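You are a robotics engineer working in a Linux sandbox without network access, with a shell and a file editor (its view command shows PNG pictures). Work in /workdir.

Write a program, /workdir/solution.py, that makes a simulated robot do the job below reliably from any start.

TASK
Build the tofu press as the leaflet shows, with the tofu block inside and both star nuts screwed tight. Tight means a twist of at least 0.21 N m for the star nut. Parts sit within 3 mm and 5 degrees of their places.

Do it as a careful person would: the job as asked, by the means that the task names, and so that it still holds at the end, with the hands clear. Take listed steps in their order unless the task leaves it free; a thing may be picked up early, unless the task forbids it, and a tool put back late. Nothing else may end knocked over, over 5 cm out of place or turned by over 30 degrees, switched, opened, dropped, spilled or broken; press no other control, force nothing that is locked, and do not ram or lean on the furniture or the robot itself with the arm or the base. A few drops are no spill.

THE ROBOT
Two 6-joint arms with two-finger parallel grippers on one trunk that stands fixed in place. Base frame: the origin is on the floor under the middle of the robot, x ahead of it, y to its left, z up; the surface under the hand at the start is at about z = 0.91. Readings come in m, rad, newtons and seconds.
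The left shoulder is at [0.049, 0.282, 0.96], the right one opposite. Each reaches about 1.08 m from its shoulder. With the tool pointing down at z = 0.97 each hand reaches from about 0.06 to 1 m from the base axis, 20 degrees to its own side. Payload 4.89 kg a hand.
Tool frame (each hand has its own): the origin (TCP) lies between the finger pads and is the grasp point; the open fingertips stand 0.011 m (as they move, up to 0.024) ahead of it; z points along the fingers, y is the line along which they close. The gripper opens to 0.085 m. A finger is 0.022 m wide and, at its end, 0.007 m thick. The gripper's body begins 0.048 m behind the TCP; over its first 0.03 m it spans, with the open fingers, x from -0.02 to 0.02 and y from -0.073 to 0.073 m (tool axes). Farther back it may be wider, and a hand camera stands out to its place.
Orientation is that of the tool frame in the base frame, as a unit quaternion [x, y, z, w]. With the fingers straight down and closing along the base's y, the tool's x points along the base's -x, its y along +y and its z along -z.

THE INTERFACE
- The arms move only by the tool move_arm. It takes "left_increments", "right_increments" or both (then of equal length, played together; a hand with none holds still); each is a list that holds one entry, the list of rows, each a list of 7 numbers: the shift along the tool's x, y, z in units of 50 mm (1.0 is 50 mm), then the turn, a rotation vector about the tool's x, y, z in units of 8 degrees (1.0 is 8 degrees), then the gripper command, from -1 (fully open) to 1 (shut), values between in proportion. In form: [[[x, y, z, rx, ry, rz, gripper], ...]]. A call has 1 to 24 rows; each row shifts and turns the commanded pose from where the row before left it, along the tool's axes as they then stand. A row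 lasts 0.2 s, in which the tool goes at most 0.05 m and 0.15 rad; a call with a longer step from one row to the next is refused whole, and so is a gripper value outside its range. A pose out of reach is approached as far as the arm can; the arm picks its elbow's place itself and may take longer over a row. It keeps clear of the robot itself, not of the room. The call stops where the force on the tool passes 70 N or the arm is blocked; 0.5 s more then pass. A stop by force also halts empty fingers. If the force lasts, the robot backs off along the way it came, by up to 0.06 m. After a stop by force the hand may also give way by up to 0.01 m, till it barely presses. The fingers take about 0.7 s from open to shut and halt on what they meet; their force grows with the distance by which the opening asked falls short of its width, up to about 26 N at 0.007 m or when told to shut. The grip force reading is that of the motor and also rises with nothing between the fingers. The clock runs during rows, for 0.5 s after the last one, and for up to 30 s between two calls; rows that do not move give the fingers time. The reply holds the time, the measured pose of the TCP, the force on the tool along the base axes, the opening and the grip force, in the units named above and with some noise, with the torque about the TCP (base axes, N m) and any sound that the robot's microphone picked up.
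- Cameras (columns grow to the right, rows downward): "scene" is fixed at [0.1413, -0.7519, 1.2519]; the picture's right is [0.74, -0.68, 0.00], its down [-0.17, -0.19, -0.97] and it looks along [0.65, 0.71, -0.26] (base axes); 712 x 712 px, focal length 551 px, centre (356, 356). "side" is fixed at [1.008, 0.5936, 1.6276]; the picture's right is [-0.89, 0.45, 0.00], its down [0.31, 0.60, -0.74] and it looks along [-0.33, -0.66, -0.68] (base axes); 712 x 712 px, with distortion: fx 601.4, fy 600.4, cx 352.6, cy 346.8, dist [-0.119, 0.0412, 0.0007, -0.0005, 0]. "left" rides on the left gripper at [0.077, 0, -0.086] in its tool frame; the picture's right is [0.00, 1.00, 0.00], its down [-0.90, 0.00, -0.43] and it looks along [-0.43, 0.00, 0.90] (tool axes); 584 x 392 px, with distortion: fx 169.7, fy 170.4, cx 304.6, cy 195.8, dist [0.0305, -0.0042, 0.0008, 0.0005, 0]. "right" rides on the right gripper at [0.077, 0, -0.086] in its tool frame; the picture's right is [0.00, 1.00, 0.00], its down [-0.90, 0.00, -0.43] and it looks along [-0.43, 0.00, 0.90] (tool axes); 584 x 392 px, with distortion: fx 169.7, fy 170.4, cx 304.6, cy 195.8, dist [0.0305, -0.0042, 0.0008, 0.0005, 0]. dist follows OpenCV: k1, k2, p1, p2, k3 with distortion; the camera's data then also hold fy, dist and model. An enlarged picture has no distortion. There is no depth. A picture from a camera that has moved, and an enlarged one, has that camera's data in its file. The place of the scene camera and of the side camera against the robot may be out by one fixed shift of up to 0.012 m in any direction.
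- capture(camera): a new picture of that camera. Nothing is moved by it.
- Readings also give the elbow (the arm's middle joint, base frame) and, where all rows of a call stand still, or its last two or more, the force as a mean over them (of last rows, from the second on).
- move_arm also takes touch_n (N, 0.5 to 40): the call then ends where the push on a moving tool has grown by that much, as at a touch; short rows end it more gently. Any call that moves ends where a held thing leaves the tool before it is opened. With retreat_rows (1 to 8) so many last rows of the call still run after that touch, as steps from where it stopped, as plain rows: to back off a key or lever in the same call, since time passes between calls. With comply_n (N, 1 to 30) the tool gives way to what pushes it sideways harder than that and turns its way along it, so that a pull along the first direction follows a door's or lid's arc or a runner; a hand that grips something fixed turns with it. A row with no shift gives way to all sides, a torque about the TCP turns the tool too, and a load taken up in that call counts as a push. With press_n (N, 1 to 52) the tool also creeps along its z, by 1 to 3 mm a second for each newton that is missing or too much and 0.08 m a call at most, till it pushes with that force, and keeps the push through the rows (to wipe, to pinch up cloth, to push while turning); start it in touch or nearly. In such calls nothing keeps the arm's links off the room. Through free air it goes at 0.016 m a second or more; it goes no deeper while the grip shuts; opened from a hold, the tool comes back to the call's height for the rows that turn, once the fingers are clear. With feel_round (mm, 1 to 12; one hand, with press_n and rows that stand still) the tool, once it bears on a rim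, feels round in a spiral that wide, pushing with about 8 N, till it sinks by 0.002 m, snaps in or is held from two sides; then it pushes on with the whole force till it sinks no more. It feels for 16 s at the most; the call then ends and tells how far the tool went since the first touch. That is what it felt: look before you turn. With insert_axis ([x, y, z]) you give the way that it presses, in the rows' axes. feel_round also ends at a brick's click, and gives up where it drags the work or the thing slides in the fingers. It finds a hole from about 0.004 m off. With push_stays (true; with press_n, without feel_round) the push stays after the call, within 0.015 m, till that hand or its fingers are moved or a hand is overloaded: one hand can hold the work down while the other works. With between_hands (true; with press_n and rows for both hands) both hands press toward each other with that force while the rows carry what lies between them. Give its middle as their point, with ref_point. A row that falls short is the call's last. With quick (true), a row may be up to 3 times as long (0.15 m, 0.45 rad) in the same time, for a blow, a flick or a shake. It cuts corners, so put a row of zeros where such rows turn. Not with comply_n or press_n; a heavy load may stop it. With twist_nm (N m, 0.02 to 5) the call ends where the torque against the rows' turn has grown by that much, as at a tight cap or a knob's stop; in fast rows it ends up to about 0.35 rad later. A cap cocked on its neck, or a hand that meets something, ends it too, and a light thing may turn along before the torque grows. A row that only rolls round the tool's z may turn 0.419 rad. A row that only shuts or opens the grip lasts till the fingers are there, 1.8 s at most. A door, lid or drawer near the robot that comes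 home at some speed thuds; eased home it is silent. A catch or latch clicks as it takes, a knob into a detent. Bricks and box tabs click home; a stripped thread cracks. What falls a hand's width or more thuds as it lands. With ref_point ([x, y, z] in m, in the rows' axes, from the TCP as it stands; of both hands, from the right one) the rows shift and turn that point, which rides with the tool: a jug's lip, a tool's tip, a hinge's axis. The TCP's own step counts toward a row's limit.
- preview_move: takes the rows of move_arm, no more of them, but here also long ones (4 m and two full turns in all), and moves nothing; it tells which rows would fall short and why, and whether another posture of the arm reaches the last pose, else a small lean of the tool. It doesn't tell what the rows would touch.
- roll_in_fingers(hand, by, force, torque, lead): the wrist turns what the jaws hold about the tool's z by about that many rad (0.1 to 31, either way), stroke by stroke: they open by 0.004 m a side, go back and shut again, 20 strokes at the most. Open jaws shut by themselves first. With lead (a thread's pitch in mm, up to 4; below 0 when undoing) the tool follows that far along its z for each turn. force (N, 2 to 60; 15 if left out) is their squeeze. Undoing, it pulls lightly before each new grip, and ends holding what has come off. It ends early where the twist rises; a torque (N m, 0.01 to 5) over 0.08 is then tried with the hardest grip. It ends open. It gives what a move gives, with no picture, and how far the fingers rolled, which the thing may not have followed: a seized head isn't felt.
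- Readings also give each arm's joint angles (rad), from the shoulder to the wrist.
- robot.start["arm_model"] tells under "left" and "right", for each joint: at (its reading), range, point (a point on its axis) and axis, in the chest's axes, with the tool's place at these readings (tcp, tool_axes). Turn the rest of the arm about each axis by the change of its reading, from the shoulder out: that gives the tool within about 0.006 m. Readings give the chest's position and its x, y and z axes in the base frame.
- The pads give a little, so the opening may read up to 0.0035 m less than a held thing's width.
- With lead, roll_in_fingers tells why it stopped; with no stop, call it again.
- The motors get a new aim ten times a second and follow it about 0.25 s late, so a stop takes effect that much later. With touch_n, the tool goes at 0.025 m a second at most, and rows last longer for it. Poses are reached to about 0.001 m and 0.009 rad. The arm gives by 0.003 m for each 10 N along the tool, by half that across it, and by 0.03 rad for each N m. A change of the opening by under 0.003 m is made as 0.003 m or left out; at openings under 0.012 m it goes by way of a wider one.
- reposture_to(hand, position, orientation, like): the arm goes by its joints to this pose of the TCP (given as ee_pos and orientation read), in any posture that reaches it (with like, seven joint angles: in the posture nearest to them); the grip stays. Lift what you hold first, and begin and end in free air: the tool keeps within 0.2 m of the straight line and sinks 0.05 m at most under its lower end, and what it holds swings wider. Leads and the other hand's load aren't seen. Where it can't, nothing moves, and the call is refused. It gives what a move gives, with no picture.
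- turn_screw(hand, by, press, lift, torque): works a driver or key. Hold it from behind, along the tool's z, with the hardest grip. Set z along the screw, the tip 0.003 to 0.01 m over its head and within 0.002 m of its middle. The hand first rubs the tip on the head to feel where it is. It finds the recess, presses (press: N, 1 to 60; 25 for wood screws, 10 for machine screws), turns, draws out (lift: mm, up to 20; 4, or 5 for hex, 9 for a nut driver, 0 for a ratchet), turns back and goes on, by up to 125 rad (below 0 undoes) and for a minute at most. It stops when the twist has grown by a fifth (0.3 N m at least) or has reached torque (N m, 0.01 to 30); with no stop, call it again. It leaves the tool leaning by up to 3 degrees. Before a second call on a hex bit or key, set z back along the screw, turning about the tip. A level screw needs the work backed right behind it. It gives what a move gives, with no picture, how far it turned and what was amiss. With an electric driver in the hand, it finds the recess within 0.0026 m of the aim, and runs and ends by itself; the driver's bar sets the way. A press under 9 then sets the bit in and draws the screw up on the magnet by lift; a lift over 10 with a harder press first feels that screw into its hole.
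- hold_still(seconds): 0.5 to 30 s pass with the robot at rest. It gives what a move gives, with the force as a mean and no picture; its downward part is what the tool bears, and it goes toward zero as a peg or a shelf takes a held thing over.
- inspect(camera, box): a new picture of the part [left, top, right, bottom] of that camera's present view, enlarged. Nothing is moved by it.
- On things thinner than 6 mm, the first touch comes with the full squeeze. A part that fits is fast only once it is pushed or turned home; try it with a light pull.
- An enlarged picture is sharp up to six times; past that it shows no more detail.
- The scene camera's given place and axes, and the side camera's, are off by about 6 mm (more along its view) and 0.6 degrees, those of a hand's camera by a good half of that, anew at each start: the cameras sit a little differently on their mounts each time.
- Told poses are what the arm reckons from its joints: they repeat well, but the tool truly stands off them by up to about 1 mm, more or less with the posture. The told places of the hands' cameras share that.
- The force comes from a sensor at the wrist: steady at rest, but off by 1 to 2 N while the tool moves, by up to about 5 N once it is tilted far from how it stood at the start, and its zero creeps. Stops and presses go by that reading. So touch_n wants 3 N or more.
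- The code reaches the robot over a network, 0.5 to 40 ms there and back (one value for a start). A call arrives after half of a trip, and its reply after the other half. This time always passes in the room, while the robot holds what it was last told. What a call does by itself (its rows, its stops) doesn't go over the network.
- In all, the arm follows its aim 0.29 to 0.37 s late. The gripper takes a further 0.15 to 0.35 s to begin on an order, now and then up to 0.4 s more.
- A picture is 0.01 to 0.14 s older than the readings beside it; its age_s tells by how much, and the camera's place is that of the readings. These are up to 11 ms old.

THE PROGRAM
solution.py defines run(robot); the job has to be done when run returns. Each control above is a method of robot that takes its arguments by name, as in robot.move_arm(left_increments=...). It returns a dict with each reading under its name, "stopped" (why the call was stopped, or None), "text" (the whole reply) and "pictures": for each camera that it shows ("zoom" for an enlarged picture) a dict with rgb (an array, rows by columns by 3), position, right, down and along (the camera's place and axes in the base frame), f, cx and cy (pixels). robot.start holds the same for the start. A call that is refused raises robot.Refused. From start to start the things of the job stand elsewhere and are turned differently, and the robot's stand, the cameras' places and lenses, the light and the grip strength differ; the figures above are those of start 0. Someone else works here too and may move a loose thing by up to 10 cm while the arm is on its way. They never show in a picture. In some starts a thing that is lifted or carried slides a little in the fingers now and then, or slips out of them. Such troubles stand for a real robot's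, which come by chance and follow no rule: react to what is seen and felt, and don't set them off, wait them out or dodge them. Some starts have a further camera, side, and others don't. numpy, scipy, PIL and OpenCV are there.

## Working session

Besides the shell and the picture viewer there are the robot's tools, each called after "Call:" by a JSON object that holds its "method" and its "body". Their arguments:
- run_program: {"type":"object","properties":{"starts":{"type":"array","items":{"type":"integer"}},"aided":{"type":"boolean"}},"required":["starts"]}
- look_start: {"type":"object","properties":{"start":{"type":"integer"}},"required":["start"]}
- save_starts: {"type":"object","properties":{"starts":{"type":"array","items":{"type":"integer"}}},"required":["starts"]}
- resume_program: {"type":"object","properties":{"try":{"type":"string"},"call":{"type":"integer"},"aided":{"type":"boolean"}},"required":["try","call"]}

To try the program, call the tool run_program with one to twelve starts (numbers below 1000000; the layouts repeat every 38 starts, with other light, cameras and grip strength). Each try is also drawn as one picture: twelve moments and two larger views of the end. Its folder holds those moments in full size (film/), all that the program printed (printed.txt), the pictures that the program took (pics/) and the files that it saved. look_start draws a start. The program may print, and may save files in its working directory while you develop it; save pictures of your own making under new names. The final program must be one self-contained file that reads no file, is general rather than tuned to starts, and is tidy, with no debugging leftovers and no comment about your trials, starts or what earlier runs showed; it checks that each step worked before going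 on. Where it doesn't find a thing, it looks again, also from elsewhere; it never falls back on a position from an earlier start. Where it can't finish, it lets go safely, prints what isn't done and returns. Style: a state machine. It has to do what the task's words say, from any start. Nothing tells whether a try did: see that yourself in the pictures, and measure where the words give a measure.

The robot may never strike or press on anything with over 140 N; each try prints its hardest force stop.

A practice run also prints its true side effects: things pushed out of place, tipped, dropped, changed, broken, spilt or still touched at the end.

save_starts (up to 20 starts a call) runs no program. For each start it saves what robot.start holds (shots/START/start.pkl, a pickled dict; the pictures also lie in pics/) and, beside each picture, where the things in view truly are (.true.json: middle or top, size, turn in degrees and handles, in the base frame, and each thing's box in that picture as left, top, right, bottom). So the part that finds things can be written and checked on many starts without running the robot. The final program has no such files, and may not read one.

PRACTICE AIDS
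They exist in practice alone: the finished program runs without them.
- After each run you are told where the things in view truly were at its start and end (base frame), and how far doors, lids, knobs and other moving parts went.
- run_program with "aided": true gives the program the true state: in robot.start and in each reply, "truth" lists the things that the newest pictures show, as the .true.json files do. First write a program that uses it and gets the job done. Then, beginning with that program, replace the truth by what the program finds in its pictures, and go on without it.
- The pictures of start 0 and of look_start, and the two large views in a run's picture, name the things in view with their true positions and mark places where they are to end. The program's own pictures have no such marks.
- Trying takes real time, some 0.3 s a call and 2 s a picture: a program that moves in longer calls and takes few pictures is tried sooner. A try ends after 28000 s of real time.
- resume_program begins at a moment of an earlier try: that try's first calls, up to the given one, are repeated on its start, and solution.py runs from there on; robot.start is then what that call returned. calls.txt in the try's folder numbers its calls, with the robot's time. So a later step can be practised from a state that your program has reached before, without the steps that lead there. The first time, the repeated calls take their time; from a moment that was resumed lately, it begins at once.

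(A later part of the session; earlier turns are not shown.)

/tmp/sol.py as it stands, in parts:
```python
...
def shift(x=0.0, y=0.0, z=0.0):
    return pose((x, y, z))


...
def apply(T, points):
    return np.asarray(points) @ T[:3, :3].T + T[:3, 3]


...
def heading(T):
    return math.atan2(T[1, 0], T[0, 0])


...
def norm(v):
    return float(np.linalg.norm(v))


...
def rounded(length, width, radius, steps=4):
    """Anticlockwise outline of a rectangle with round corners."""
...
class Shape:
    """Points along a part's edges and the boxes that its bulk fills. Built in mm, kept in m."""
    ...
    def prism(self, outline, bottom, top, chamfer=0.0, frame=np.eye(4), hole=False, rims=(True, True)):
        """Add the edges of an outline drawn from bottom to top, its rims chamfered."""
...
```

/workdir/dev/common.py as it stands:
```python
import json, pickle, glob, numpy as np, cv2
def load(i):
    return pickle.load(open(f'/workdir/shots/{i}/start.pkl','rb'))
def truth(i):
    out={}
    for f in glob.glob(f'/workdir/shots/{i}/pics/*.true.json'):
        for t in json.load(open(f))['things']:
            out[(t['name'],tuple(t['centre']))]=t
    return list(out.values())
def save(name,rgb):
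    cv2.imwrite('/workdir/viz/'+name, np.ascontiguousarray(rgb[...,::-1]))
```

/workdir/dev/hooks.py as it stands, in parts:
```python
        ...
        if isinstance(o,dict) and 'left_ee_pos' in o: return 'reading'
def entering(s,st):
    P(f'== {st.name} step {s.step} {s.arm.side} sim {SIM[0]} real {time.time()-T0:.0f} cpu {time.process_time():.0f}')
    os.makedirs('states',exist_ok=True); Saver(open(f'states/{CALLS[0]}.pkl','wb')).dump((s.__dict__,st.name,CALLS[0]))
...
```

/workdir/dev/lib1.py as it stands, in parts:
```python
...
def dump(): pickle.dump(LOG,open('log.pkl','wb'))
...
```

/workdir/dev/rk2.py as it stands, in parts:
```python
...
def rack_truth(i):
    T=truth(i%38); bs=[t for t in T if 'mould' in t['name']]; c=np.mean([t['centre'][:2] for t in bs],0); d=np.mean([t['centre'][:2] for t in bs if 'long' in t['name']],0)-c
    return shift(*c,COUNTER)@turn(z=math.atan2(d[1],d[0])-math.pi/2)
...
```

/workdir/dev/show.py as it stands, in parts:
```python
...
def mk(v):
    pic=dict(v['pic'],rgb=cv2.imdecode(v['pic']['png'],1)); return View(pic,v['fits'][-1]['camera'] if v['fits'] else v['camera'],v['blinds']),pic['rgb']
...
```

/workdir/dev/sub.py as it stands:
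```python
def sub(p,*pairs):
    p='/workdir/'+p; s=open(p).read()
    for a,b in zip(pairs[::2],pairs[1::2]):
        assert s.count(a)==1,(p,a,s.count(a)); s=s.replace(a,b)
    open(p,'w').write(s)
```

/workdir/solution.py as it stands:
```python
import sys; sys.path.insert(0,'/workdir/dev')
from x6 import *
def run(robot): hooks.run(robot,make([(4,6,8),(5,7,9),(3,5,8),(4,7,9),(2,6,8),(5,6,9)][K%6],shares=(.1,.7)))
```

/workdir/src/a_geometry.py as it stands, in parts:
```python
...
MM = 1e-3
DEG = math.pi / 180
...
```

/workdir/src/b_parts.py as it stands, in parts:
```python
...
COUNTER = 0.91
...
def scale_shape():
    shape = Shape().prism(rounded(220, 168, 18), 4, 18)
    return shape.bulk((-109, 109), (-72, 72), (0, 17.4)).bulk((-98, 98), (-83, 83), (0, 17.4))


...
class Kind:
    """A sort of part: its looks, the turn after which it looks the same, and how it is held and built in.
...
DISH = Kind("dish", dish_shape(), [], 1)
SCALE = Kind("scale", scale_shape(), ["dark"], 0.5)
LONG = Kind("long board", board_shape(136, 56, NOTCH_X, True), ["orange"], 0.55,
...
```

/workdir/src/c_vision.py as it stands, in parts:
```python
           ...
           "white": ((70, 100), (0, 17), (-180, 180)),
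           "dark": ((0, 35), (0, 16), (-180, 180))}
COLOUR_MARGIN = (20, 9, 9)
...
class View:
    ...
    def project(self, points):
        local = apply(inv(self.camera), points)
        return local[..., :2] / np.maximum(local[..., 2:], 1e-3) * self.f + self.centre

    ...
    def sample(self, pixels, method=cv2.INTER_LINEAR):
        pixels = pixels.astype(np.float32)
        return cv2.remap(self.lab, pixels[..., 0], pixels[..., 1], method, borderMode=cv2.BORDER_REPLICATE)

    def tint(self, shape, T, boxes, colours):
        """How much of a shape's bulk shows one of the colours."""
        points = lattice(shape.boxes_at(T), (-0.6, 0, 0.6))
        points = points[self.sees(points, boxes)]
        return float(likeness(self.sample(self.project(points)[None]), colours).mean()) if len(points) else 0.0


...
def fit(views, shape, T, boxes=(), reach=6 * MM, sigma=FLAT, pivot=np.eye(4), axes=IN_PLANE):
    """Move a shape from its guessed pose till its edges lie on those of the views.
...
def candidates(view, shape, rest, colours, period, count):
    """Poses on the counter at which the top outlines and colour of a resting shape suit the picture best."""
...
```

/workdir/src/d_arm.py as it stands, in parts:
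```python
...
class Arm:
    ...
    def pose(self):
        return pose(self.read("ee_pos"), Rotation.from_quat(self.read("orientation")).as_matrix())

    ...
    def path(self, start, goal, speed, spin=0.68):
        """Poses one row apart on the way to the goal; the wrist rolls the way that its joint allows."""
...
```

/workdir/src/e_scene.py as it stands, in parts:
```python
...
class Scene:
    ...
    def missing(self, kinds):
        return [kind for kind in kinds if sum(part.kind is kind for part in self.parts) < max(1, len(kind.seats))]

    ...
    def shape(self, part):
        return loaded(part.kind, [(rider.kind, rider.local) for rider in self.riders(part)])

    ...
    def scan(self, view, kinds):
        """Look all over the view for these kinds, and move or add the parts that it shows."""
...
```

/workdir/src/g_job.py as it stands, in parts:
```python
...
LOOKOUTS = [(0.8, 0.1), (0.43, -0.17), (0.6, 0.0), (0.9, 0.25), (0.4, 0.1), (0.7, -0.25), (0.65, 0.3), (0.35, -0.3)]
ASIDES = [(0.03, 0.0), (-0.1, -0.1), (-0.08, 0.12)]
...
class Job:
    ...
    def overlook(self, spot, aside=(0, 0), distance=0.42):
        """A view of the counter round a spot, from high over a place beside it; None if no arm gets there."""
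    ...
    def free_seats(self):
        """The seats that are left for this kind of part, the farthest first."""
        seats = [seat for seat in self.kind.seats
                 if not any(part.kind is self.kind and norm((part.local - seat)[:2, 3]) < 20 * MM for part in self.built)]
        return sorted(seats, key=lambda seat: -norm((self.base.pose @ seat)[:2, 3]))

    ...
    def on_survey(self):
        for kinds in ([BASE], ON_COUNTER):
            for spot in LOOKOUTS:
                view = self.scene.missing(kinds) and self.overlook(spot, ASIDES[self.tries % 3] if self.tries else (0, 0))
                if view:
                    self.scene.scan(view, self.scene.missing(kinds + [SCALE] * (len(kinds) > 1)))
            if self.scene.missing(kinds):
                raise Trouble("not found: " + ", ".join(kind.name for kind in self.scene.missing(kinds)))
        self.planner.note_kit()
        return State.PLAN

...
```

View /workdir/viz/m.png

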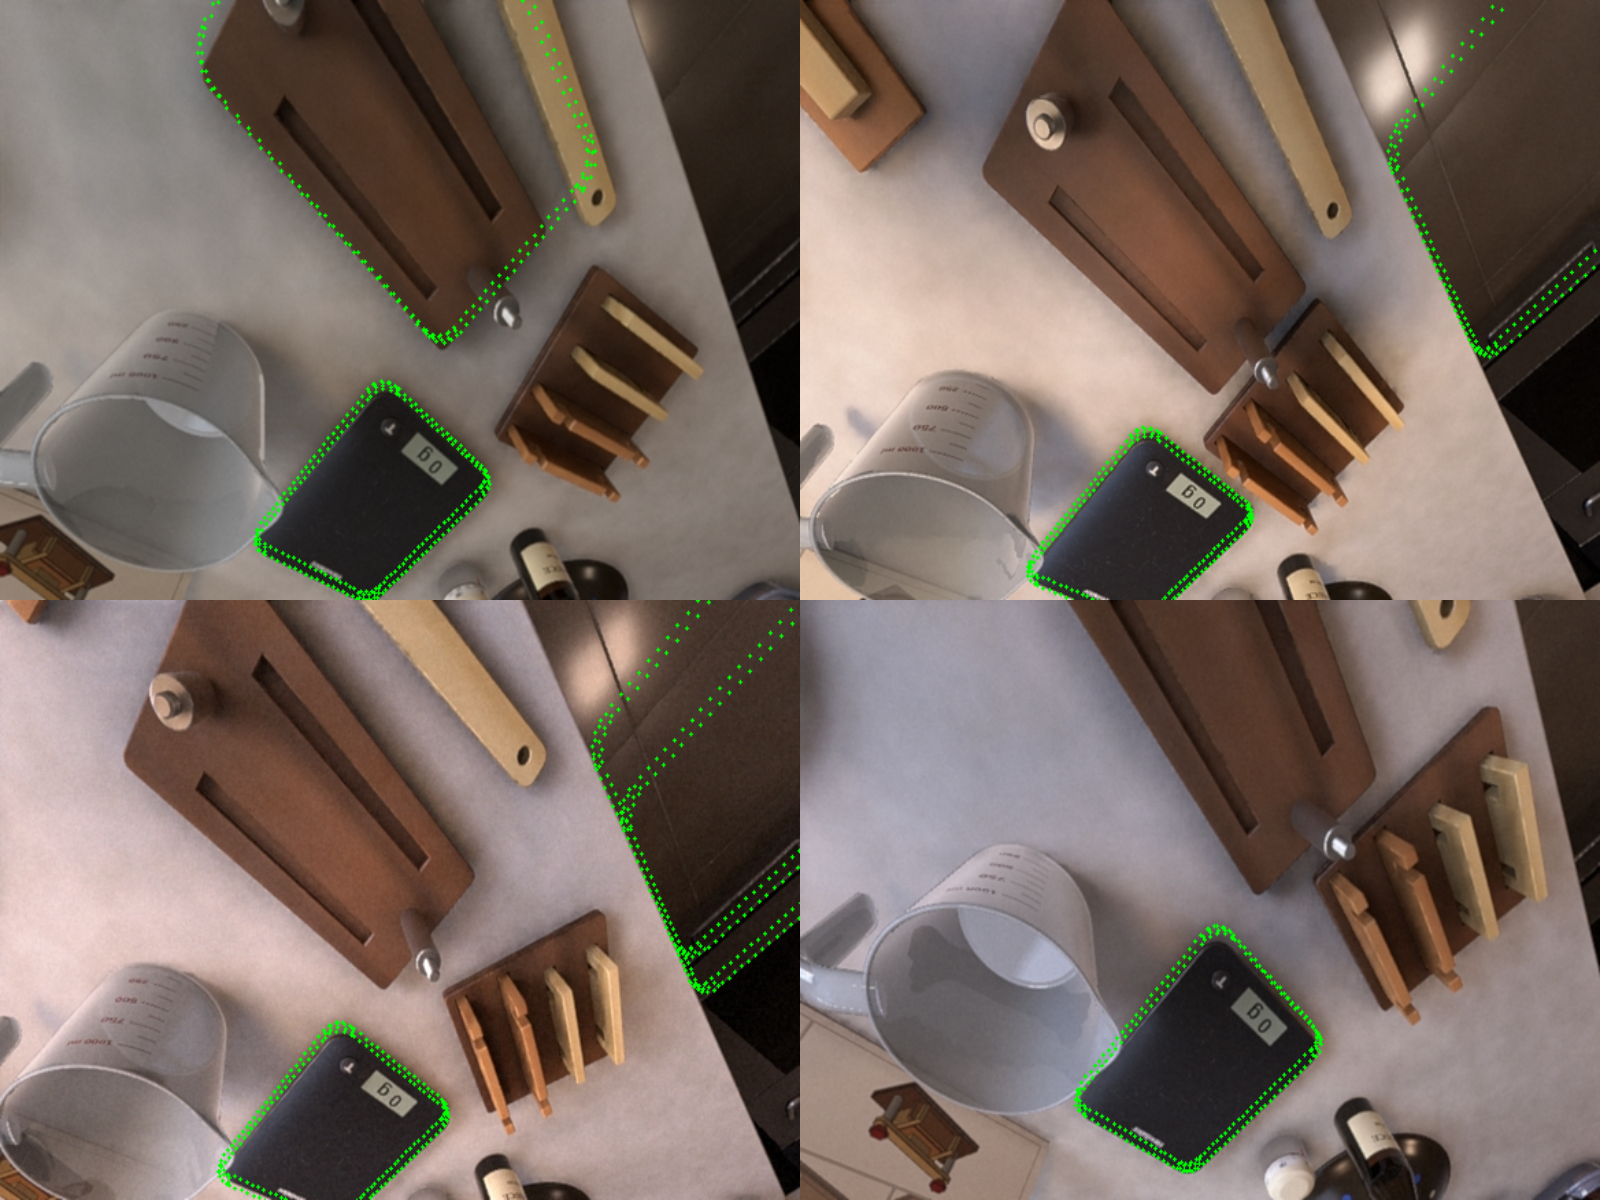

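```bash
cd /workdir; cat > dev/t.py <<'EOF'
from rk2 import *
t0=time.time(); out=collections.defaultdict(list); seen=collections.Counter()
body=np.array([(x,y,18) for x in range(-50,51,20) for y in range(-60,61,20)])*MM
disp=np.array([(86+x,y,18) for x in (-9,9) for y in range(-24,25,8)])*MM
for i,run,v in S:
    if seen[i]>3: continue
    seen[i]+=1
    view,rgb=mk(v); R=[(fit([view],SCALE.shape,g,reach=12*MM)) for g in candidates(view,SCALE.shape,shift(z=COUNTER),['dark'],math.pi,4)]
    rk=rack_truth(i)[:2,3]
    for r in R:
        if r.support>.47 and r.seen>.55 and r.firm>.33:
            true=norm(r.pose[:2,3]-rk-[.15,-.19])<.1 and abs(heading(r.pose)/DEG-135)<3
            lab=np.median(view.sample(view.project(apply(r.pose,body))[None])[0],0)
            d=[np.median(view.sample(view.project(apply(r.pose@s,disp))[None])[0],0)[0] for s in SCALE.turns]
            out[true].append((*lab,np.hypot(*lab[1:]),max(d),r.support,r.firm,i,*(r.pose[:2,3]-rk)))
pickle.dump(out,open('/workdir/viz/scale.pkl','wb'))
np.set_printoptions(suppress=True,linewidth=200)
for k in out:
    A=np.array(out[k]); print(k,len(A)); print(np.percentile(A[:,:7],[0,5,25,50,75,95,100],axis=0).round(2))
A=np.array(out[False]); print(A[np.argsort(A[:,3])][:12].round(2)); print(A[np.argsort(-A[:,4]+A[:,0])][:12].round(2))
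A=np.array(out[True]); print(A[np.argsort(A[:,4]-A[:,0])][:8].round(2))
EOF
timeout 400 python dev/t.py
```

```text
True 61
[[ 10.97   1.18 -10.38   1.25  17.88   0.48   0.36]
 [ 12.04   1.27  -5.57   1.59  35.14   0.53   0.42]
 [ 13.65   1.97  -1.6    2.17  49.53   0.58   0.49]
 [ 15.85   2.12  -0.54   2.42  56.97   0.63   0.54]
 [ 17.5    2.58   0.53   3.03  62.2    0.67   0.6 ]
 [ 31.25   2.99   1.99   6.25  67.38   0.74   0.7 ]
 [ 41.69   3.78   2.62  10.58  68.69   0.8    0.75]]
False 69
[[ 1.24  0.47 -0.84  0.79 11.9   0.47  0.33]
 [ 1.51  0.6   0.01  1.14 12.87  0.49  0.35]
 [13.75  3.89  1.77  4.2  19.64  0.51  0.39]
 [18.21  4.63  8.35  9.58 25.45  0.53  0.43]
 [23.21  5.66  9.89 11.13 35.93  0.58  0.49]
 [35.84 10.42 14.18 17.9  72.21  0.62  0.54]
 [44.62 11.38 17.12 20.1  88.49  0.65  0.6 ]]
[[ 1.24  0.47  0.63  0.79 13.26  0.55  0.47 55.    0.04  0.39]
 [ 1.44  0.53  0.64  0.83 13.24  0.56  0.48 55.    0.04  0.4 ]
 [ 1.38  0.64  0.88  1.09 12.04  0.51  0.4  34.    0.05  0.39]
 [ 1.38  0.64  0.93  1.13 11.9   0.51  0.38 34.    0.05  0.39]
 [ 1.6   0.81  0.82  1.15 12.98  0.58  0.51  0.    0.03  0.37]
 [ 2.43  0.55  1.04  1.17 12.6   0.58  0.47 58.    0.01  0.35]
 [ 2.53  0.57  1.09  1.23 12.82  0.6   0.51 58.    0.01  0.35]
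 [ 2.14  0.87  1.01  1.33 15.54  0.58  0.51  0.    0.03  0.36]
 [ 1.69  0.8   1.1   1.36 15.67  0.58  0.49  3.    0.03  0.36]
 [ 1.96  0.73  1.31  1.5  16.93  0.58  0.5   3.    0.03  0.36]
 [24.05  1.7   0.29  1.73 82.05  0.58  0.51  5.   -0.2  -0.57]
 [14.53  1.94 -0.24  1.95 72.24  0.49  0.48  8.    0.1  -0.2 ]]
[[24.05  1.7   0.29  1.73 82.05  0.58  0.51  5.   -0.2  -0.57]
 [14.53  1.94 -0.24  1.95 72.24  0.49  0.48  8.    0.1  -0.2 ]
 [14.56  2.03 -0.17  2.03 72.18  0.52  0.5   8.    0.1  -0.2 ]
 [16.71  2.46 -0.58  2.53 73.99  0.47  0.46 56.    0.14 -0.19]
 [19.65 10.26 14.97 18.15 64.75  0.56  0.6   8.    0.02  0.02]
 [22.64  4.86  8.37  9.68 67.6   0.5   0.39 34.   -0.17  0.17]
 [44.62  2.62 -0.84  2.75 88.49  0.51  0.5  19.   -0.17 -0.56]
 [21.91  4.73  8.18  9.45 63.7   0.51  0.43 34.   -0.16  0.18]
 [15.27  8.31 12.16 14.73 53.1   0.53  0.58  7.    0.02  0.03]
 [21.95  8.62 13.95 16.4  57.47  0.52  0.55 29.    0.02  0.02]
 [13.75  7.33 11.75 13.85 48.78  0.49  0.54  7.    0.02  0.03]
 [25.43  8.89 13.22 15.93 56.19  0.55  0.5  23.    0.02  0.02]]
[[ 41.69   2.07 -10.38  10.58  44.33   0.48   0.4   34.     0.1   -0.21]
 [ 12.69   2.1   -1.61   2.65  17.88   0.56   0.46  23.     0.15  -0.21]
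 [ 15.99   2.31   0.48   2.36  32.9    0.55   0.46  32.     0.13  -0.21]
 [ 18.23   2.04  -0.74   2.17  35.14   0.61   0.48  49.     0.14  -0.22]
 [ 12.93   2.12  -1.52   2.61  32.14   0.65   0.57  23.     0.16  -0.21]
 [ 16.64   2.05  -0.73   2.18  36.72   0.65   0.56  49.     0.14  -0.22]
 [ 39.52   1.97  -9.68   9.88  61.28   0.56   0.57  34.     0.11  -0.21]
 [ 15.34   2.26   0.24   2.28  37.43   0.53   0.42  32.     0.13  -0.21]]
```

```bash
cd /workdir; cat > dev/t2.py <<'EOF'
from rk2 import *
ims=[]
for want in (27,24,52,55,1,54):
    for i,run,v in [s for s in S if s[0]==want][:3]:
        view,rgb=mk(v); im=np.ascontiguousarray(rgb[...,::-1]).copy()
        R=[fit([view],SCALE.shape,g,reach=12*MM) for g in candidates(view,SCALE.shape,shift(z=COUNTER),['dark'],math.pi,4)]
        R=[r for r in R if abs(heading(r.pose)/DEG-135)<3 and r.support>.6 and r.pose[0,3]>.9]
        if not R: continue
        r=R[0]
        xs,ys=np.meshgrid(np.arange(0,125,.25),np.arange(-95,95,.25))
        px=view.project(apply(r.pose,np.dstack([xs,ys,0*xs+18])*MM)).astype(np.float32)
        o=cv2.remap(im,px[...,0],px[...,1],cv2.INTER_CUBIC)
        for x in range(0,125,10): o[:12,x*4]=(0,255,0)
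        for y in range(-90,95,10): o[(y+95)*4,-12:]=(0,255,0)
        g=view.sample(px)[...,0]; m=(g>np.median(g)+20)&(xs<104)&(np.abs(ys)<70)
        n,l,st,c=cv2.connectedComponentsWithStats(m.astype(np.uint8)); k=1+st[1:,4].argmax(); print(i,st[k,0]/4,(st[k,0]+st[k,2])/4,st[k,1]/4-95,(st[k,1]+st[k,3])/4-95)
        ims.append(o); break
cv2.imwrite('/workdir/viz/m.png',np.hstack(ims[:3]))
EOF
python dev/t2.py
```

```text
27 76.25 101.25 -29.75 31.75
24 72.0 97.75 -33.0 28.5
52 72.75 97.75 -32.5 28.25
55 72.0 96.0 -29.0 30.5
1 71.5 97.5 -33.75 28.5
54 72.0 97.0 -32.75 28.25
```

```bash
cd /workdir; python - <<'EOF'
import sys; sys.path.insert(0,'dev')
from sub import sub
sub('src/b_parts.py','''    shape = Shape().prism(rounded(220, 168, 18), 4, 18)
''','''    shape = Shape().prism(rounded(220, 168, 18), 4, 18)
    shape.prism(rounded(25, 61, 0) + [85, 0], 17.8, 18, hole=True, rims=(False, True))
''','''SCALE = Kind("scale", scale_shape(), ["dark"], 0.5)''','''SCALE = Kind("scale", scale_shape(), ["dark"], 0.58, 2 * math.pi)''')
sub('src/c_vision.py','"dark": ((0, 35), (0, 16), (-180, 180))','"dark": ((5, 35), (0, 6), (-180, 180))')
EOF
cat > dev/t.py <<'EOF'
from rk2 import *
t0=time.time(); out=collections.defaultdict(list); seen=collections.Counter()
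for i,run,v in S:
    if seen[i]>3: continue
    seen[i]+=1
    view,rgb=mk(v); R=[(fit([view],SCALE.shape,g,reach=12*MM)) for g in candidates(view,SCALE.shape,shift(z=COUNTER),['dark'],2*math.pi,4)]
    rk=rack_truth(i)[:2,3]
    for r in R:
        if r.support>.45 and r.seen>.55 and r.firm>.33:
            true=norm(r.pose[:2,3]-rk-[.15,-.19])<.1 and abs(heading(r.pose)/DEG-135)<3
            out[true].append((r.support,r.firm,r.seen,view.tint(SCALE.shape,r.pose,[],['dark']),i,*(r.pose[:2,3]-rk),heading(r.pose)/DEG))
np.set_printoptions(suppress=True,linewidth=200)
for k in out:
    A=np.array(sorted(out[k])); print(k,len(A),len(set(A[:,4])),len(seen)); print(np.percentile(A[:,:4],[0,5,25,50,75,95,100],axis=0).round(2)); print((A[:10] if k else A[-12:]).round(2))
print(time.time()-t0)
EOF
timeout 500 python dev/t.py
```

```text
True 57 29 30
[[0.49 0.37 0.71 0.5 ]
 [0.51 0.43 0.74 0.62]
 [0.58 0.5  0.76 0.89]
 [0.63 0.53 0.88 0.97]
 [0.68 0.59 0.96 0.99]
 [0.74 0.71 1.   1.  ]
 [0.76 0.73 1.   1.  ]]
[[  0.49   0.37   1.     0.96  32.     0.13  -0.21 134.7 ]
 [  0.5    0.38   1.     1.    23.     0.15  -0.21 134.57]
 [  0.51   0.46   0.96   1.    32.     0.13  -0.22 134.74]
 [  0.51   0.45   0.97   0.96  50.     0.13  -0.22 133.92]
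 [  0.52   0.49   0.92   0.89  19.     0.13  -0.21 134.49]
 [  0.53   0.54   0.89   0.51  34.     0.11  -0.21 135.01]
 [  0.54   0.4    1.     0.99  49.     0.14  -0.22 134.84]
 [  0.55   0.5    0.94   0.96  50.     0.13  -0.22 134.28]
 [  0.55   0.5    0.92   0.89  19.     0.13  -0.2  134.24]
 [  0.56   0.49   0.88   0.89  57.     0.13  -0.21 133.76]]
False 47 17 30
[[0.45 0.33 0.57 0.56]
 [0.45 0.34 0.59 0.67]
 [0.49 0.38 0.71 0.75]
 [0.52 0.43 0.75 0.88]
 [0.54 0.47 0.8  0.9 ]
 [0.56 0.49 0.99 0.93]
 [0.58 0.57 1.   0.95]]
[[   0.54    0.37    0.63    0.69   48.     -0.18    0.14   44.74]
 [   0.54    0.47    0.81    0.84   55.     -0.27    0.08   45.34]
 [   0.55    0.49    0.65    0.87   24.     -0.05    0.3  -135.08]
 [   0.55    0.46    0.57    0.89    8.     -0.1     0.22 -134.62]
 [   0.55    0.38    0.61    0.84   56.     -0.19    0.12   45.44]
 [   0.55    0.44    0.65    0.67    1.     -0.19    0.11   45.24]
 [   0.55    0.49    0.67    0.88   24.     -0.06    0.3  -135.03]
 [   0.55    0.45    0.62    0.86   48.     -0.06    0.26 -135.32]
 [   0.56    0.43    0.76    0.75   58.     -0.3     0.04   45.2 ]
 [   0.56    0.39    0.62    0.76   48.     -0.18    0.14   44.97]
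 [   0.57    0.52    0.74    0.93   58.     -0.02    0.32 -134.86]
 [   0.58    0.57    0.75    0.92   58.     -0.02    0.32 -135.06]]
148.0320806503296
```

```bash
cd /workdir; python - <<'EOF'
import sys; sys.path.insert(0,'dev')
from sub import sub
sub('src/c_vision.py','"dark": ((5, 35), (0, 6), (-180, 180))','"dark": ((20, 35), (0, 2), (-180, 180))')
EOF
timeout 500 python dev/t.py
```

```text
True 60 30 30
[[0.47 0.38 0.67 0.26]
 [0.51 0.4  0.71 0.47]
 [0.58 0.5  0.76 0.53]
 [0.63 0.53 0.88 0.6 ]
 [0.68 0.59 0.95 0.7 ]
 [0.75 0.71 1.   0.79]
 [0.76 0.73 1.   0.81]]
[[  0.47   0.38   0.7    0.7    8.     0.12  -0.26 133.92]
 [  0.49   0.38   0.99   0.71  32.     0.13  -0.21 134.71]
 [  0.5    0.38   1.     0.59  23.     0.15  -0.21 134.57]
 [  0.51   0.46   0.96   0.72  32.     0.13  -0.22 134.74]
 [  0.51   0.45   0.97   0.56  50.     0.13  -0.22 133.92]
 [  0.52   0.49   0.92   0.66  19.     0.13  -0.21 134.45]
 [  0.53   0.54   0.89   0.26  34.     0.11  -0.21 135.01]
 [  0.54   0.4    1.     0.79  49.     0.14  -0.22 134.84]
 [  0.55   0.5    0.94   0.53  50.     0.13  -0.22 134.25]
 [  0.55   0.5    0.92   0.62  19.     0.13  -0.2  134.24]]
False 17 9 30
[[0.45 0.33 0.67 0.18]
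 [0.45 0.34 0.67 0.18]
 [0.46 0.39 0.7  0.21]
 [0.47 0.42 0.76 0.41]
 [0.51 0.46 0.94 0.52]
 [0.55 0.48 1.   0.62]
 [0.55 0.49 1.   0.73]]
[[   0.46    0.43    0.68    0.4    53.      0.15   -0.19 -135.21]
 [   0.47    0.46    0.77    0.38   58.      0.1    -0.19   45.22]
 [   0.47    0.42    0.68    0.41   53.      0.15   -0.19 -135.56]
 [   0.47    0.39    0.94    0.19   58.     -0.32   -0.51  -45.  ]
 [   0.48    0.36    0.69    0.59   53.      0.16    0.49  -45.11]
 [   0.48    0.33    0.86    0.73    5.     -0.2    -0.57 -135.55]
 [   0.49    0.42    1.      0.19   34.     -0.18    0.16   45.12]
 [   0.51    0.43    0.95    0.21    5.     -0.3    -0.51  -45.5 ]
 [   0.51    0.47    0.74    0.22   52.     -0.02    0.28 -134.89]
 [   0.52    0.46    0.74    0.2    52.     -0.03    0.28 -134.79]
 [   0.55    0.49    0.67    0.18   24.     -0.06    0.3  -135.03]
 [   0.55    0.42    0.7     0.41   58.     -0.23   -0.6   134.97]]
139.6145567893982
```

```bash
cd /workdir; sed -i 's/\["dark"\], 0.58, 2 \* math.pi/["dark"], 0.57, 2 * math.pi/' src/b_parts.py; cat dev/pt.py; (timeout 500 python dev/pt.py 0 5 11 24 2>&1 | cut -c1-200 | tail -50)
```

```text
import sys,time; sys.path[:0]=['/workdir/src','/workdir/dev']
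from f_plan import *
from common import *
NAMES={'press base':BASE,'drain grid':GRID,'tofu block':TOFU,'pressing lid':LID,'press bar':BAR,'star nut':NUT,'long mould board':LONG,'short mould board':SHORT}
class R: pass
def setup(i):
    r=R(); r.start=load(i); arms=[Arm(r,'left'),Arm(r,'right')]; T=truth(i); sc=Scene()
    bs=[t for t in T if 'mould' in t['name']]; c=np.mean([t['centre'][:2] for t in bs],0); d=np.mean([t['centre'][:2] for t in bs if 'long' in t['name']],0)-c
    sc.add(RACK,shift(*c,COUNTER)@turn(z=math.atan2(d[1],d[0])-math.pi/2))
    for t in T:
        k=NAMES.get(t['name'])
        if k and k not in(LONG,SHORT): sc.add(k,shift(*t['centre'][:2],COUNTER+(.005 if k is TOFU else 0))@turn(z=t['yaw']*DEG))
    pl=Planner(sc,arms); pl.note_kit(); return sc,pl,arms
if __name__=='__main__':
  for i in map(int,sys.argv[1:]):
    sc,pl,arms=setup(i); base=sc.first(BASE); out=[]; t0=time.time(); used=[]
    for kind in LEAFLET:
        part=max(sc.loose(kind),key=lambda p:p.pose[0,3]); seats=[s for s in kind.seats if not any(norm(p.local[:3,3]-s[:3,3])<.01 for p in sc.riders(base,kind))]
        if kind is NUT: seats=[max(seats,key=lambda s:(base.pose@s)[0,3])]
        p=pl.plan(part,seats,arms)
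        if not p or p.cost>12:
            t1=time.time(); u=pl.pull(part,seats,arms)
            if u and (not p or u.cost<p.cost):
                out.append(f'[PULL {u.thing.kind.name} {np.round(u.step[:2]*1e3)} {u.angle/DEG:.0f} by {u.hold.arm.side[0]} {time.time()-t1:.0f}s]'); u.thing.put(slid(u)@u.thing.pose,None); p=pl.plan(part,seats,arms)
        if p:
            tilt=math.degrees(math.acos(-p.tool[2,2].clip(-1,1))); out.append(f'{kind.name[:2]}:{p.arm.side[0]}{tilt:.0f}/{p.cost:.0f}'); part.put(base.pose@p.seat,base); arms=[p.arm]+[a for a in arms if a is not p.arm]
        else: out.append(kind.name[:2]+':NONE'); part.put(base.pose@seats[0],base)
    print(i,f'{time.time()-t0:.0f}s',' '.join(out),flush=True)
0 10s [PULL rack [-13.   8.] 0 by l 6s] lo:l30/4 lo:l20/0 sh:l30/4 sh:l30/4 dr:r0/5 to:r0/2 li:r0/0 ba:r0/0 [PULL base [-20. -15.] 0 by r 3s] st:r0/3 st:r0/0
5 1s lo:l20/2 lo:l20/0 sh:l30/4 sh:l30/4 dr:l0/5 to:l0/2 li:l0/0 ba:l0/0 st:l0/0 st:l0/0
11 1s lo:l20/5 lo:l20/0 sh:l30/4 sh:l30/4 dr:l0/2 to:l0/2 li:l0/0 ba:l0/0 st:l0/0 st:l0/0
24 4s [PULL rack [-15.   2.] -12 by l 3s] lo:l30/2 lo:l20/0 sh:l30/4 sh:l30/4 dr:l0/3 to:l0/2 li:l0/1 ba:l0/0 st:l0/0 st:l0/0
```

```bash
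cd /workdir; cat dev/tr.py; python dev/build.py /tmp/s.py; cat dev/build.py
```

```text
"""tr.py [n...] : offline test of the rescue planner on dropped parts."""
import sys,time,glob,os; sys.path[:0]=['/workdir/src','/workdir/dev']
from x3a import *
from pt import *
KINDS={k.name:k for k in (BASE,RACK,LONG,SHORT,GRID,TOFU,LID,BAR,NUT)}
def desc(h,P): 
    T=P@h.tool; tip=apply(h.tool,[0,0,fingertip(h.width)])/MM
    return f"{h.arm.side[0]} w{h.width/MM:.0f} tip{tip.round().astype(int).tolist()} lean{lean(T)/DEG:.0f} c{h.cost:.1f}"
def build(n,run,d):
    i=int(run.split('start')[1]); sc,pl,arms=setup(i); kind=KINDS[d['kind']]; homes={k.name:[p.pose for p in sc.parts if p.kind is k] for k in KINDS.values()}
    sc.parts=[Part(KINDS[k],T) for k,T in d['parts']]
    for k in (TOFU,LID):
        if k is not kind and not sc.first(k): sc.parts.append(Part(k,homes[k.name][0]))
    part=Part(kind,min(homes[kind.name],key=lambda T:min([-norm((p.pose-T)[:3,3]) for p in sc.parts if p.kind is kind]+[0]))); part.put(pickle.load(open(f'/workdir/viz/pose{n}.pkl','rb')),None); sc.parts.append(part)
    base=sc.first(BASE); seats=[s for s in kind.seats if not any(p.kind is kind and norm((p.pose-base.pose@s)[:3,3])<.01 for p in sc.parts)]
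    return sc,pl,arms,part,seats
if __name__=='__main__':
  want=[int(a) for a in sys.argv[2:]]
  for n,(run,d,V,t) in enumerate(c for c in cases() if c[3]):
    if want and n not in want or not want and n%2!=int(sys.argv[1]) or not os.path.exists(f'/workdir/viz/pose{n}.pkl'): continue
    sc,pl,arms,part,seats=build(n,run,d); t0=time.time()
    p=pl.plan(part,seats,arms); out='direct '+desc(p,part.pose) if p else ''
    if not p or p.cost>12:
        r=pl.rescue(part,seats,arms)
        out+=f" | {len(pl.pickings(part,arms))} picks, "+('NONE' if not r else f"{r.cost:.1f} first {desc(r.first,part.pose)}"+(f" second {desc(r.second,r.meeting)} giver lean {lean(r.meeting@r.first.tool)/DEG:.0f}" if r.second else ' set down'))
        if not r:
            g=pl.drag(part,arms); out+=f" drag {g.arm.side[0]} {(g.step/MM).round()} lean {lean(g.tool)/DEG:.0f}" if g else ' no drag'
    print(n,part.kind.name[:5],t['tilt'],out,f'{time.time()-t0:.0f}s',flush=True)
/tmp/s.py 2105 lines; over 120: [1806, 1866]
"""Concatenate src/*.py into solution.py."""
import glob,re,sys
head=open('/workdir/dev/head.txt').read()
text=head
for f in sorted(glob.glob('/workdir/src/*.py')):
    body=''.join(l for l in open(f) if '# build:drop' not in l).strip('\n')
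    text+=('' if text is head else '\n\n')+body+'\n'
out=sys.argv[1] if len(sys.argv)>1 else '/workdir/solution.py'
open(out,'w').write(text)
compile(text,out,'exec')
print(out,len(text.splitlines()),'lines; over 120:',[i+1 for i,l in enumerate(text.splitlines()) if len(l)>120])
```

```bash
cd /workdir; python - <<'EOF'
import sys; sys.path.insert(0,'dev')
from sub import sub
sub('src/g_job.py','''        seats = [seat for seat in self.kind.seats
                 if not any(part.kind is self.kind and norm((part.local - seat)[:2, 3]) < 20 * MM for part in self.built)]
''','''        filled = [part.local for part in self.built if part.kind is self.kind]
        seats = [seat for seat in self.kind.seats if all(norm((T - seat)[:2, 3]) > 20 * MM for T in filled)]
''','''        for kinds in ([BASE], ON_COUNTER):
            for spot in LOOKOUTS:
                view = self.scene.missing(kinds) and self.overlook(spot, ASIDES[self.tries % 3] if self.tries else (0, 0))
                if view:
                    self.scene.scan(view, self.scene.missing(kinds + [SCALE] * (len(kinds) > 1)))
''','''        aside = ASIDES[self.tries % 3] if self.tries else (0, 0)
        for kinds, extras in (([BASE], []), (ON_COUNTER, [SCALE])):
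            for spot in LOOKOUTS:
                view = self.scene.missing(kinds) and self.overlook(spot, aside)
                if view:
                    self.scene.scan(view, self.scene.missing(kinds + extras))
''')
EOF
python dev/build.py
```

```text
/workdir/solution.py 2106 lines; over 120: []
```

Call:
{"method": "run_program", "body": {"starts": [60,61,62,63,64,65]}}

```text
start 60: the program ran to its end; ended at 707 s after 275 calls; force stops 0; side effects: none; picture: runs/043_start60/film.png
truly, at the start (base frame, m): press base middle [0.641, 0.021, 0.967], turned -139.0 degrees; long mould board middle [0.787, 0.193, 0.943], turned -127.0 degrees; short mould board middle [0.717, 0.245, 0.94], turned -127.0 degrees; long mould board middle [0.823, 0.167, 0.943], turned -127.0 degrees; short mould board middle [0.752, 0.219, 0.94], turned -127.0 degrees; drain grid middle [0.43, -0.235, 0.914], turned -78.0 degrees; tofu block middle [0.408, -0.024, 0.931], turned -135.0 degrees; pressing lid middle [0.467, -0.119, 0.926], turned 151.0 degrees; press bar middle [0.537, 0.137, 0.917], turned -135.0 degrees; star nut middle [0.331, -0.102, 0.921], turned -58.0 degrees; star nut middle [0.374, -0.144, 0.921], turned 39.0 degrees; tofu dish middle [0.408, -0.024, 0.915], turned -135.0 degrees; trivet middle [0.601, -0.29, 0.919], turned -135.0 degrees; measuring jug middle [0.764, -0.127, 0.982], turned -105.0 degrees; board rack middle [0.77, 0.206, 0.916], turned -127.0 degrees
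truly, at the end (base frame, m): press base middle [0.641, 0.023, 0.967], turned -141.0 degrees; long mould board middle [0.619, 0.049, 0.952], turned -141.0 degrees; short mould board middle [0.602, -0.008, 0.955], turned 129.0 degrees; long mould board middle [0.662, -0.004, 0.952], turned -141.0 degrees; short mould board middle [0.68, 0.055, 0.955], turned 129.0 degrees; drain grid middle [0.641, 0.023, 0.934], turned -141.0 degrees; tofu block middle [0.64, 0.023, 0.955], turned -141.0 degrees; pressing lid middle [0.64, 0.023, 0.988], turned -141.0 degrees; press bar middle [0.641, 0.023, 1.011], turned -141.0 degrees; star nut middle [0.574, -0.031, 1.029], turned -2.0 degrees; star nut middle [0.708, 0.076, 1.029], turned 118.0 degrees
truly, parts that move: kitchen scale tare button slides from 0 (shut) to 2 (open) mm: -0 at the start, -0 to -0 on the way, -0 at the end; dial turns from 0 (shut) to 355 (open) degrees: 0 at the start, 0 to 0 on the way, 0 at the end
The press is built.

start 61: the program ran to its end; ended at 1591 s after 844 calls; force stops 0; side effects: none; picture: runs/043_start61/film.png
truly, at the start (base frame, m): press base middle [0.668, 0.086, 0.967], turned -141.0 degrees; long mould board middle [0.8, 0.255, 0.943], turned -140.0 degrees; short mould board middle [0.744, 0.323, 0.94], turned -140.0 degrees; long mould board middle [0.828, 0.221, 0.943], turned -140.0 degrees; short mould board middle [0.772, 0.289, 0.94], turned -140.0 degrees; drain grid middle [0.452, -0.184, 0.914], turned -49.0 degrees; tofu block middle [0.452, 0.015, 0.931], turned -137.0 degrees; pressing lid middle [0.552, -0.055, 0.926], turned -118.0 degrees; press bar middle [0.578, 0.162, 0.917], turned -131.0 degrees; star nut middle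 [0.395, -0.066, 0.921], turned 58.0 degrees; star nut middle [0.467, -0.094, 0.921], turned -38.0 degrees; tofu dish middle [0.452, 0.015, 0.915], turned -137.0 degrees; trivet middle [0.636, -0.255, 0.919], turned -135.0 degrees; measuring jug middle [0.799, -0.092, 0.982], turned -105.0 degrees; board rack middle [0.786, 0.272, 0.916], turned -140.0 degrees
truly, at the end (base frame, m): press base middle [0.67, 0.09, 0.967], turned -143.0 degrees; long mould board middle [0.649, 0.118, 0.952], turned -143.0 degrees; short mould board middle [0.63, 0.061, 0.955], turned 127.0 degrees; long mould board middle [0.691, 0.064, 0.952], turned -143.0 degrees; short mould board middle [0.71, 0.122, 0.955], turned 127.0 degrees; drain grid middle [0.67, 0.091, 0.934], turned 37.0 degrees; tofu block middle [0.672, 0.091, 0.955], turned -143.0 degrees; pressing lid middle [0.671, 0.091, 0.988], turned -142.0 degrees; press bar middle [0.67, 0.091, 1.011], turned -143.0 degrees; star nut middle [0.602, 0.038, 1.029], turned 118.0 degrees; star nut middle [0.738, 0.143, 1.029], turned 55.0 degrees
truly, parts that move: kitchen scale tare button slides from 0 (shut) to 2 (open) mm: -0 at the start, -0 to -0 on the way, -0 at the end; dial turns from 0 (shut) to 355 (open) degrees: 0 at the start, 0 to 0 on the way, 0 at the end
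insert: the long board does not go in
insert: the long board does not go in
insert: the long board is not seen in the fingers
insert: the long board does not go in
insert: the long board does not go in
insert: the long board is not seen in the fingers
insert: the long board does not go in
insert: the long board does not go in
insert: the long board does not go in
fetch: the short board is not where it was
fetch: the short board is not where it was
fetch: the short board is not where it was
The press is built.

start 62: the program ran to its end; ended at 798 s after 288 calls; force stops 0; side effects: none; picture: runs/043_start62/film.png
truly, at the start (base frame, m): press base middle [0.738, 0.036, 0.967], turned -135.0 degrees; long mould board middle [0.912, 0.156, 0.943], turned -132.0 degrees; short mould board middle [0.846, 0.214, 0.94], turned -132.0 degrees; long mould board middle [0.944, 0.127, 0.943], turned -132.0 degrees; short mould board middle [0.879, 0.185, 0.94], turned -132.0 degrees; drain grid middle [0.521, -0.265, 0.914], turned 53.0 degrees; tofu block middle [0.524, -0.072, 0.931], turned -143.0 degrees; pressing lid middle [0.655, -0.148, 0.926], turned -151.0 degrees; press bar middle [0.658, 0.112, 0.917], turned -140.0 degrees; star nut middle [0.553, -0.179, 0.921], turned -3.0 degrees; star nut middle [0.441, -0.154, 0.921], turned 179.0 degrees; tofu dish middle [0.524, -0.072, 0.915], turned -143.0 degrees; trivet middle [0.707, -0.325, 0.919], turned -135.0 degrees; measuring jug middle [0.87, -0.163, 0.982], turned -105.0 degrees
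truly, at the end (base frame, m): press base middle [0.737, 0.037, 0.967], turned -135.0 degrees; long mould board middle [0.713, 0.062, 0.952], turned -135.0 degrees; short mould board middle [0.702, 0.003, 0.955], turned 135.0 degrees; long mould board middle [0.762, 0.014, 0.952], turned -135.0 degrees; short mould board middle [0.773, 0.074, 0.955], turned 135.0 degrees; drain grid middle [0.738, 0.038, 0.934], turned 45.0 degrees; tofu block middle [0.737, 0.038, 0.955], turned -135.0 degrees; pressing lid middle [0.737, 0.039, 0.988], turned -135.0 degrees; press bar middle [0.737, 0.038, 1.011], turned -135.0 degrees; star nut middle [0.798, 0.098, 1.029], turned 65.0 degrees; star nut middle [0.677, -0.023, 1.029], turned -113.0 degrees
truly, parts that move: kitchen scale tare button slides from 0 (shut) to 2 (open) mm: -0 at the start, -0 to -0 on the way, -0 at the end
fetch: the star nut is not where it was
The press is built.

start 63: the program ran to its end; ended at 741 s after 284 calls; force stops 0; side effects: none; picture: runs/043_start63/film.png
truly, at the start (base frame, m): press base middle [0.648, 0.053, 0.967], turned -141.0 degrees; long mould board middle [0.786, 0.23, 0.943], turned -130.0 degrees; short mould board middle [0.718, 0.287, 0.94], turned -130.0 degrees; long mould board middle [0.819, 0.202, 0.943], turned -130.0 degrees; short mould board middle [0.752, 0.258, 0.94], turned -130.0 degrees; drain grid middle [0.403, -0.172, 0.914], turned -126.0 degrees; tofu block middle [0.43, -0.006, 0.931], turned -141.0 degrees; pressing lid middle [0.504, -0.116, 0.926], turned -56.0 degrees; press bar middle [0.544, 0.133, 0.917], turned -134.0 degrees; star nut middle [0.372, -0.096, 0.921], turned -119.0 degrees; star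 nut middle [0.458, -0.258, 0.921], turned 146.0 degrees; tofu dish middle [0.43, -0.006, 0.915], turned -141.0 degrees; trivet middle [0.601, -0.29, 0.919], turned -135.0 degrees; measuring jug middle [0.764, -0.127, 0.982], turned -105.0 degrees; board rack middle [0.769, 0.244, 0.916], turned -130.0 degrees
truly, at the end (base frame, m): press base middle [0.647, 0.054, 0.967], turned -142.0 degrees; long mould board middle [0.626, 0.081, 0.952], turned -142.0 degrees; short mould board middle [0.607, 0.023, 0.955], turned 128.0 degrees; long mould board middle [0.668, 0.027, 0.952], turned -142.0 degrees; short mould board middle [0.687, 0.085, 0.955], turned 128.0 degrees; drain grid middle [0.647, 0.055, 0.934], turned -142.0 degrees; tofu block middle [0.647, 0.054, 0.955], turned -143.0 degrees; pressing lid middle [0.647, 0.054, 0.988], turned 38.0 degrees; press bar middle [0.647, 0.054, 1.011], turned -142.0 degrees; star nut middle [0.579, 0.001, 1.029], turned -66.0 degrees; star nut middle [0.715, 0.106, 1.029], turned -130.0 degrees
truly, parts that move: kitchen scale tare button slides from 0 (shut) to 2 (open) mm: -0 at the start, -0 to -0 on the way, -0 at the end
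The press is built.

start 64: the program ran to its end; ended at 717 s after 208 calls; force stops 0; side effects: none; picture: runs/043_start64/film.png
truly, at the start (base frame, m): press base middle [0.74, 0.013, 0.967], turned -138.0 degrees; long mould board middle [0.908, 0.202, 0.943], turned -150.0 degrees; short mould board middle [0.864, 0.278, 0.94], turned -150.0 degrees; long mould board middle [0.93, 0.164, 0.943], turned -150.0 degrees; short mould board middle [0.886, 0.24, 0.94], turned -150.0 degrees; drain grid middle [0.54, -0.206, 0.914], turned 67.0 degrees; tofu block middle [0.533, -0.04, 0.931], turned -129.0 degrees; pressing lid middle [0.626, -0.096, 0.926], turned 136.0 degrees; press bar middle [0.671, 0.122, 0.917], turned -129.0 degrees; star nut middle [0.412, -0.108, 0.921], turned -56.0 degrees; star nut middle [0.465, -0.17, 0.921], turned -143.0 degrees; tofu dish middle [0.533, -0.04, 0.915], turned -129.0 degrees
truly, at the end (base frame, m): press base middle [0.74, 0.013, 0.967], turned -138.0 degrees; long mould board middle [0.717, 0.039, 0.952], turned -138.0 degrees; short mould board middle [0.702, -0.02, 0.955], turned 132.0 degrees; long mould board middle [0.763, -0.011, 0.952], turned -138.0 degrees; short mould board middle [0.777, 0.047, 0.955], turned 132.0 degrees; drain grid middle [0.507, -0.186, 0.914], turned 78.0 degrees; tofu block middle [0.533, -0.04, 0.931], turned -129.0 degrees; pressing lid middle [0.626, -0.096, 0.926], turned 136.0 degrees; press bar middle [0.671, 0.122, 0.917], turned -129.0 degrees; star nut middle [0.412, -0.108, 0.921], turned -56.0 degrees; star nut middle [0.465, -0.17, 0.921], turned -143.0 degrees
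truly, parts that move: kitchen scale tare button slides from 0 (shut) to 2 (open) mm: -0 at the start, -0 to -0 on the way, -0 at the end
carry: stopped in row 9 (left hand): the held thing left the tool; the commanded pose is now the measured one
plan: no way to take the drain grid
plan: no way to take the drain grid
plan: no way to take the drain grid
plan: no way to take the drain grid
plan: no way to take the drain grid
plan: no way to take the drain grid
plan: no way to take the drain grid
plan: no way to take the drain grid
plan: no way to take the drain grid
Not done: drain grid, tofu, lid, bar, star nut, star nut

start 65: the program ran to its end; ended at 713 s after 273 calls; force stops 0; side effects: none; picture: runs/043_start65/film.png
truly, at the start (base frame, m): press base middle [0.673, 0.019, 0.967], turned -139.0 degrees; long mould board middle [0.838, 0.207, 0.943], turned -130.0 degrees; short mould board middle [0.771, 0.264, 0.94], turned -130.0 degrees; long mould board middle [0.872, 0.179, 0.943], turned -130.0 degrees; short mould board middle [0.805, 0.236, 0.94], turned -130.0 degrees; drain grid middle [0.492, -0.258, 0.914], turned -135.0 degrees; tofu block middle [0.456, -0.05, 0.931], turned -139.0 degrees; pressing lid middle [0.565, -0.151, 0.926], turned -12.0 degrees; press bar middle [0.566, 0.094, 0.917], turned -140.0 degrees; star nut middle [0.373, -0.12, 0.921], turned -160.0 degrees; star nut middle [0.424, -0.182, 0.921], turned 42.0 degrees; tofu dish middle [0.456, -0.05, 0.915], turned -139.0 degrees; trivet middle [0.636, -0.325, 0.919], turned -135.0 degrees; measuring jug middle [0.799, -0.163, 0.982], turned -105.0 degrees; kitchen scale tare button middle [0.848, 0.008, 0.929], slid to -0.0 (shut 0.0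, open 0.002); board rack middle [0.821, 0.221, 0.916], turned -130.0 degrees
truly, at the end (base frame, m): press base middle [0.673, 0.019, 0.967], turned -139.0 degrees; long mould board middle [0.65, 0.045, 0.952], turned -139.0 degrees; short mould board middle [0.634, -0.014, 0.955], turned 131.0 degrees; long mould board middle [0.695, -0.006, 0.952], turned -139.0 degrees; short mould board middle [0.71, 0.053, 0.955], turned 132.0 degrees; drain grid middle [0.673, 0.019, 0.934], turned -138.0 degrees; tofu block middle [0.673, 0.02, 0.955], turned -139.0 degrees; pressing lid middle [0.673, 0.019, 0.988], turned 42.0 degrees; press bar middle [0.673, 0.02, 1.011], turned -139.0 degrees; star nut middle [0.608, -0.037, 1.029], turned -122.0 degrees; star nut middle [0.737, 0.076, 1.029], turned 118.0 degrees
truly, parts that move: kitchen scale tare button slides from 0 (shut) to 2 (open) mm: -0 at the start, -0 to -0 on the way, -0 at the end
The press is built.
```

```bash
cd /workdir; mkdir -p keep; cp solution.py keep/sol043.py; python - <<'EOF'
import sys; sys.path.insert(0,'dev')
from sub import sub
sub('dev/hooks.py','''def entering(s,st):
''','''CAP=[2400]
def entering(s,st):
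    if time.time()-T0>CAP[0]: s.visits=999
''')
EOF
cat dev/stub.py; cp dev/stub.py solution.py; cat runs/043_start61/calls.txt | sed -n 20,70p | cut -c1-160
```

```text
import sys; sys.path.insert(0,'/workdir/dev')
from hooks import run
20 68.0 s move_arm
21 70.5 s move_arm
22 70.5 s inspect
23 79.0 s move_arm
24 82.3 s move_arm
25 82.3 s inspect
26 83.5 s move_arm
27 86.2 s move_arm
28 87.7 s move_arm
29 89.4 s move_arm
30 90.9 s move_arm
31 95.0 s move_arm
32 95.0 s inspect
33 95.0 s inspect
34 97.9 s move_arm
35 99.6 s move_arm
36 99.6 s inspect
37 99.6 s inspect
38 100.9 s move_arm
39 100.9 s inspect
40 100.9 s inspect
41 102.3 s move_arm
42 104.9 s move_arm
43 104.9 s inspect
44 104.9 s inspect
45 107.0 s move_arm
46 108.7 s move_arm
47 108.7 s inspect
48 108.8 s inspect
49 110.3 s move_arm
50 112.6 s move_arm
51 112.6 s inspect
52 112.6 s inspect
53 114.7 s move_arm
54 116.2 s move_arm
55 116.2 s inspect
56 116.2 s inspect
57 117.6 s move_arm
58 117.6 s inspect
59 117.6 s inspect
60 119.1 s move_arm
61 121.4 s move_arm
62 121.4 s inspect
63 121.4 s inspect
64 123.5 s move_arm
65 125.2 s move_arm
66 125.2 s inspect
67 125.2 s inspect
68 128.0 s move_arm
69 128.1 s inspect
70 128.1 s inspect
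```

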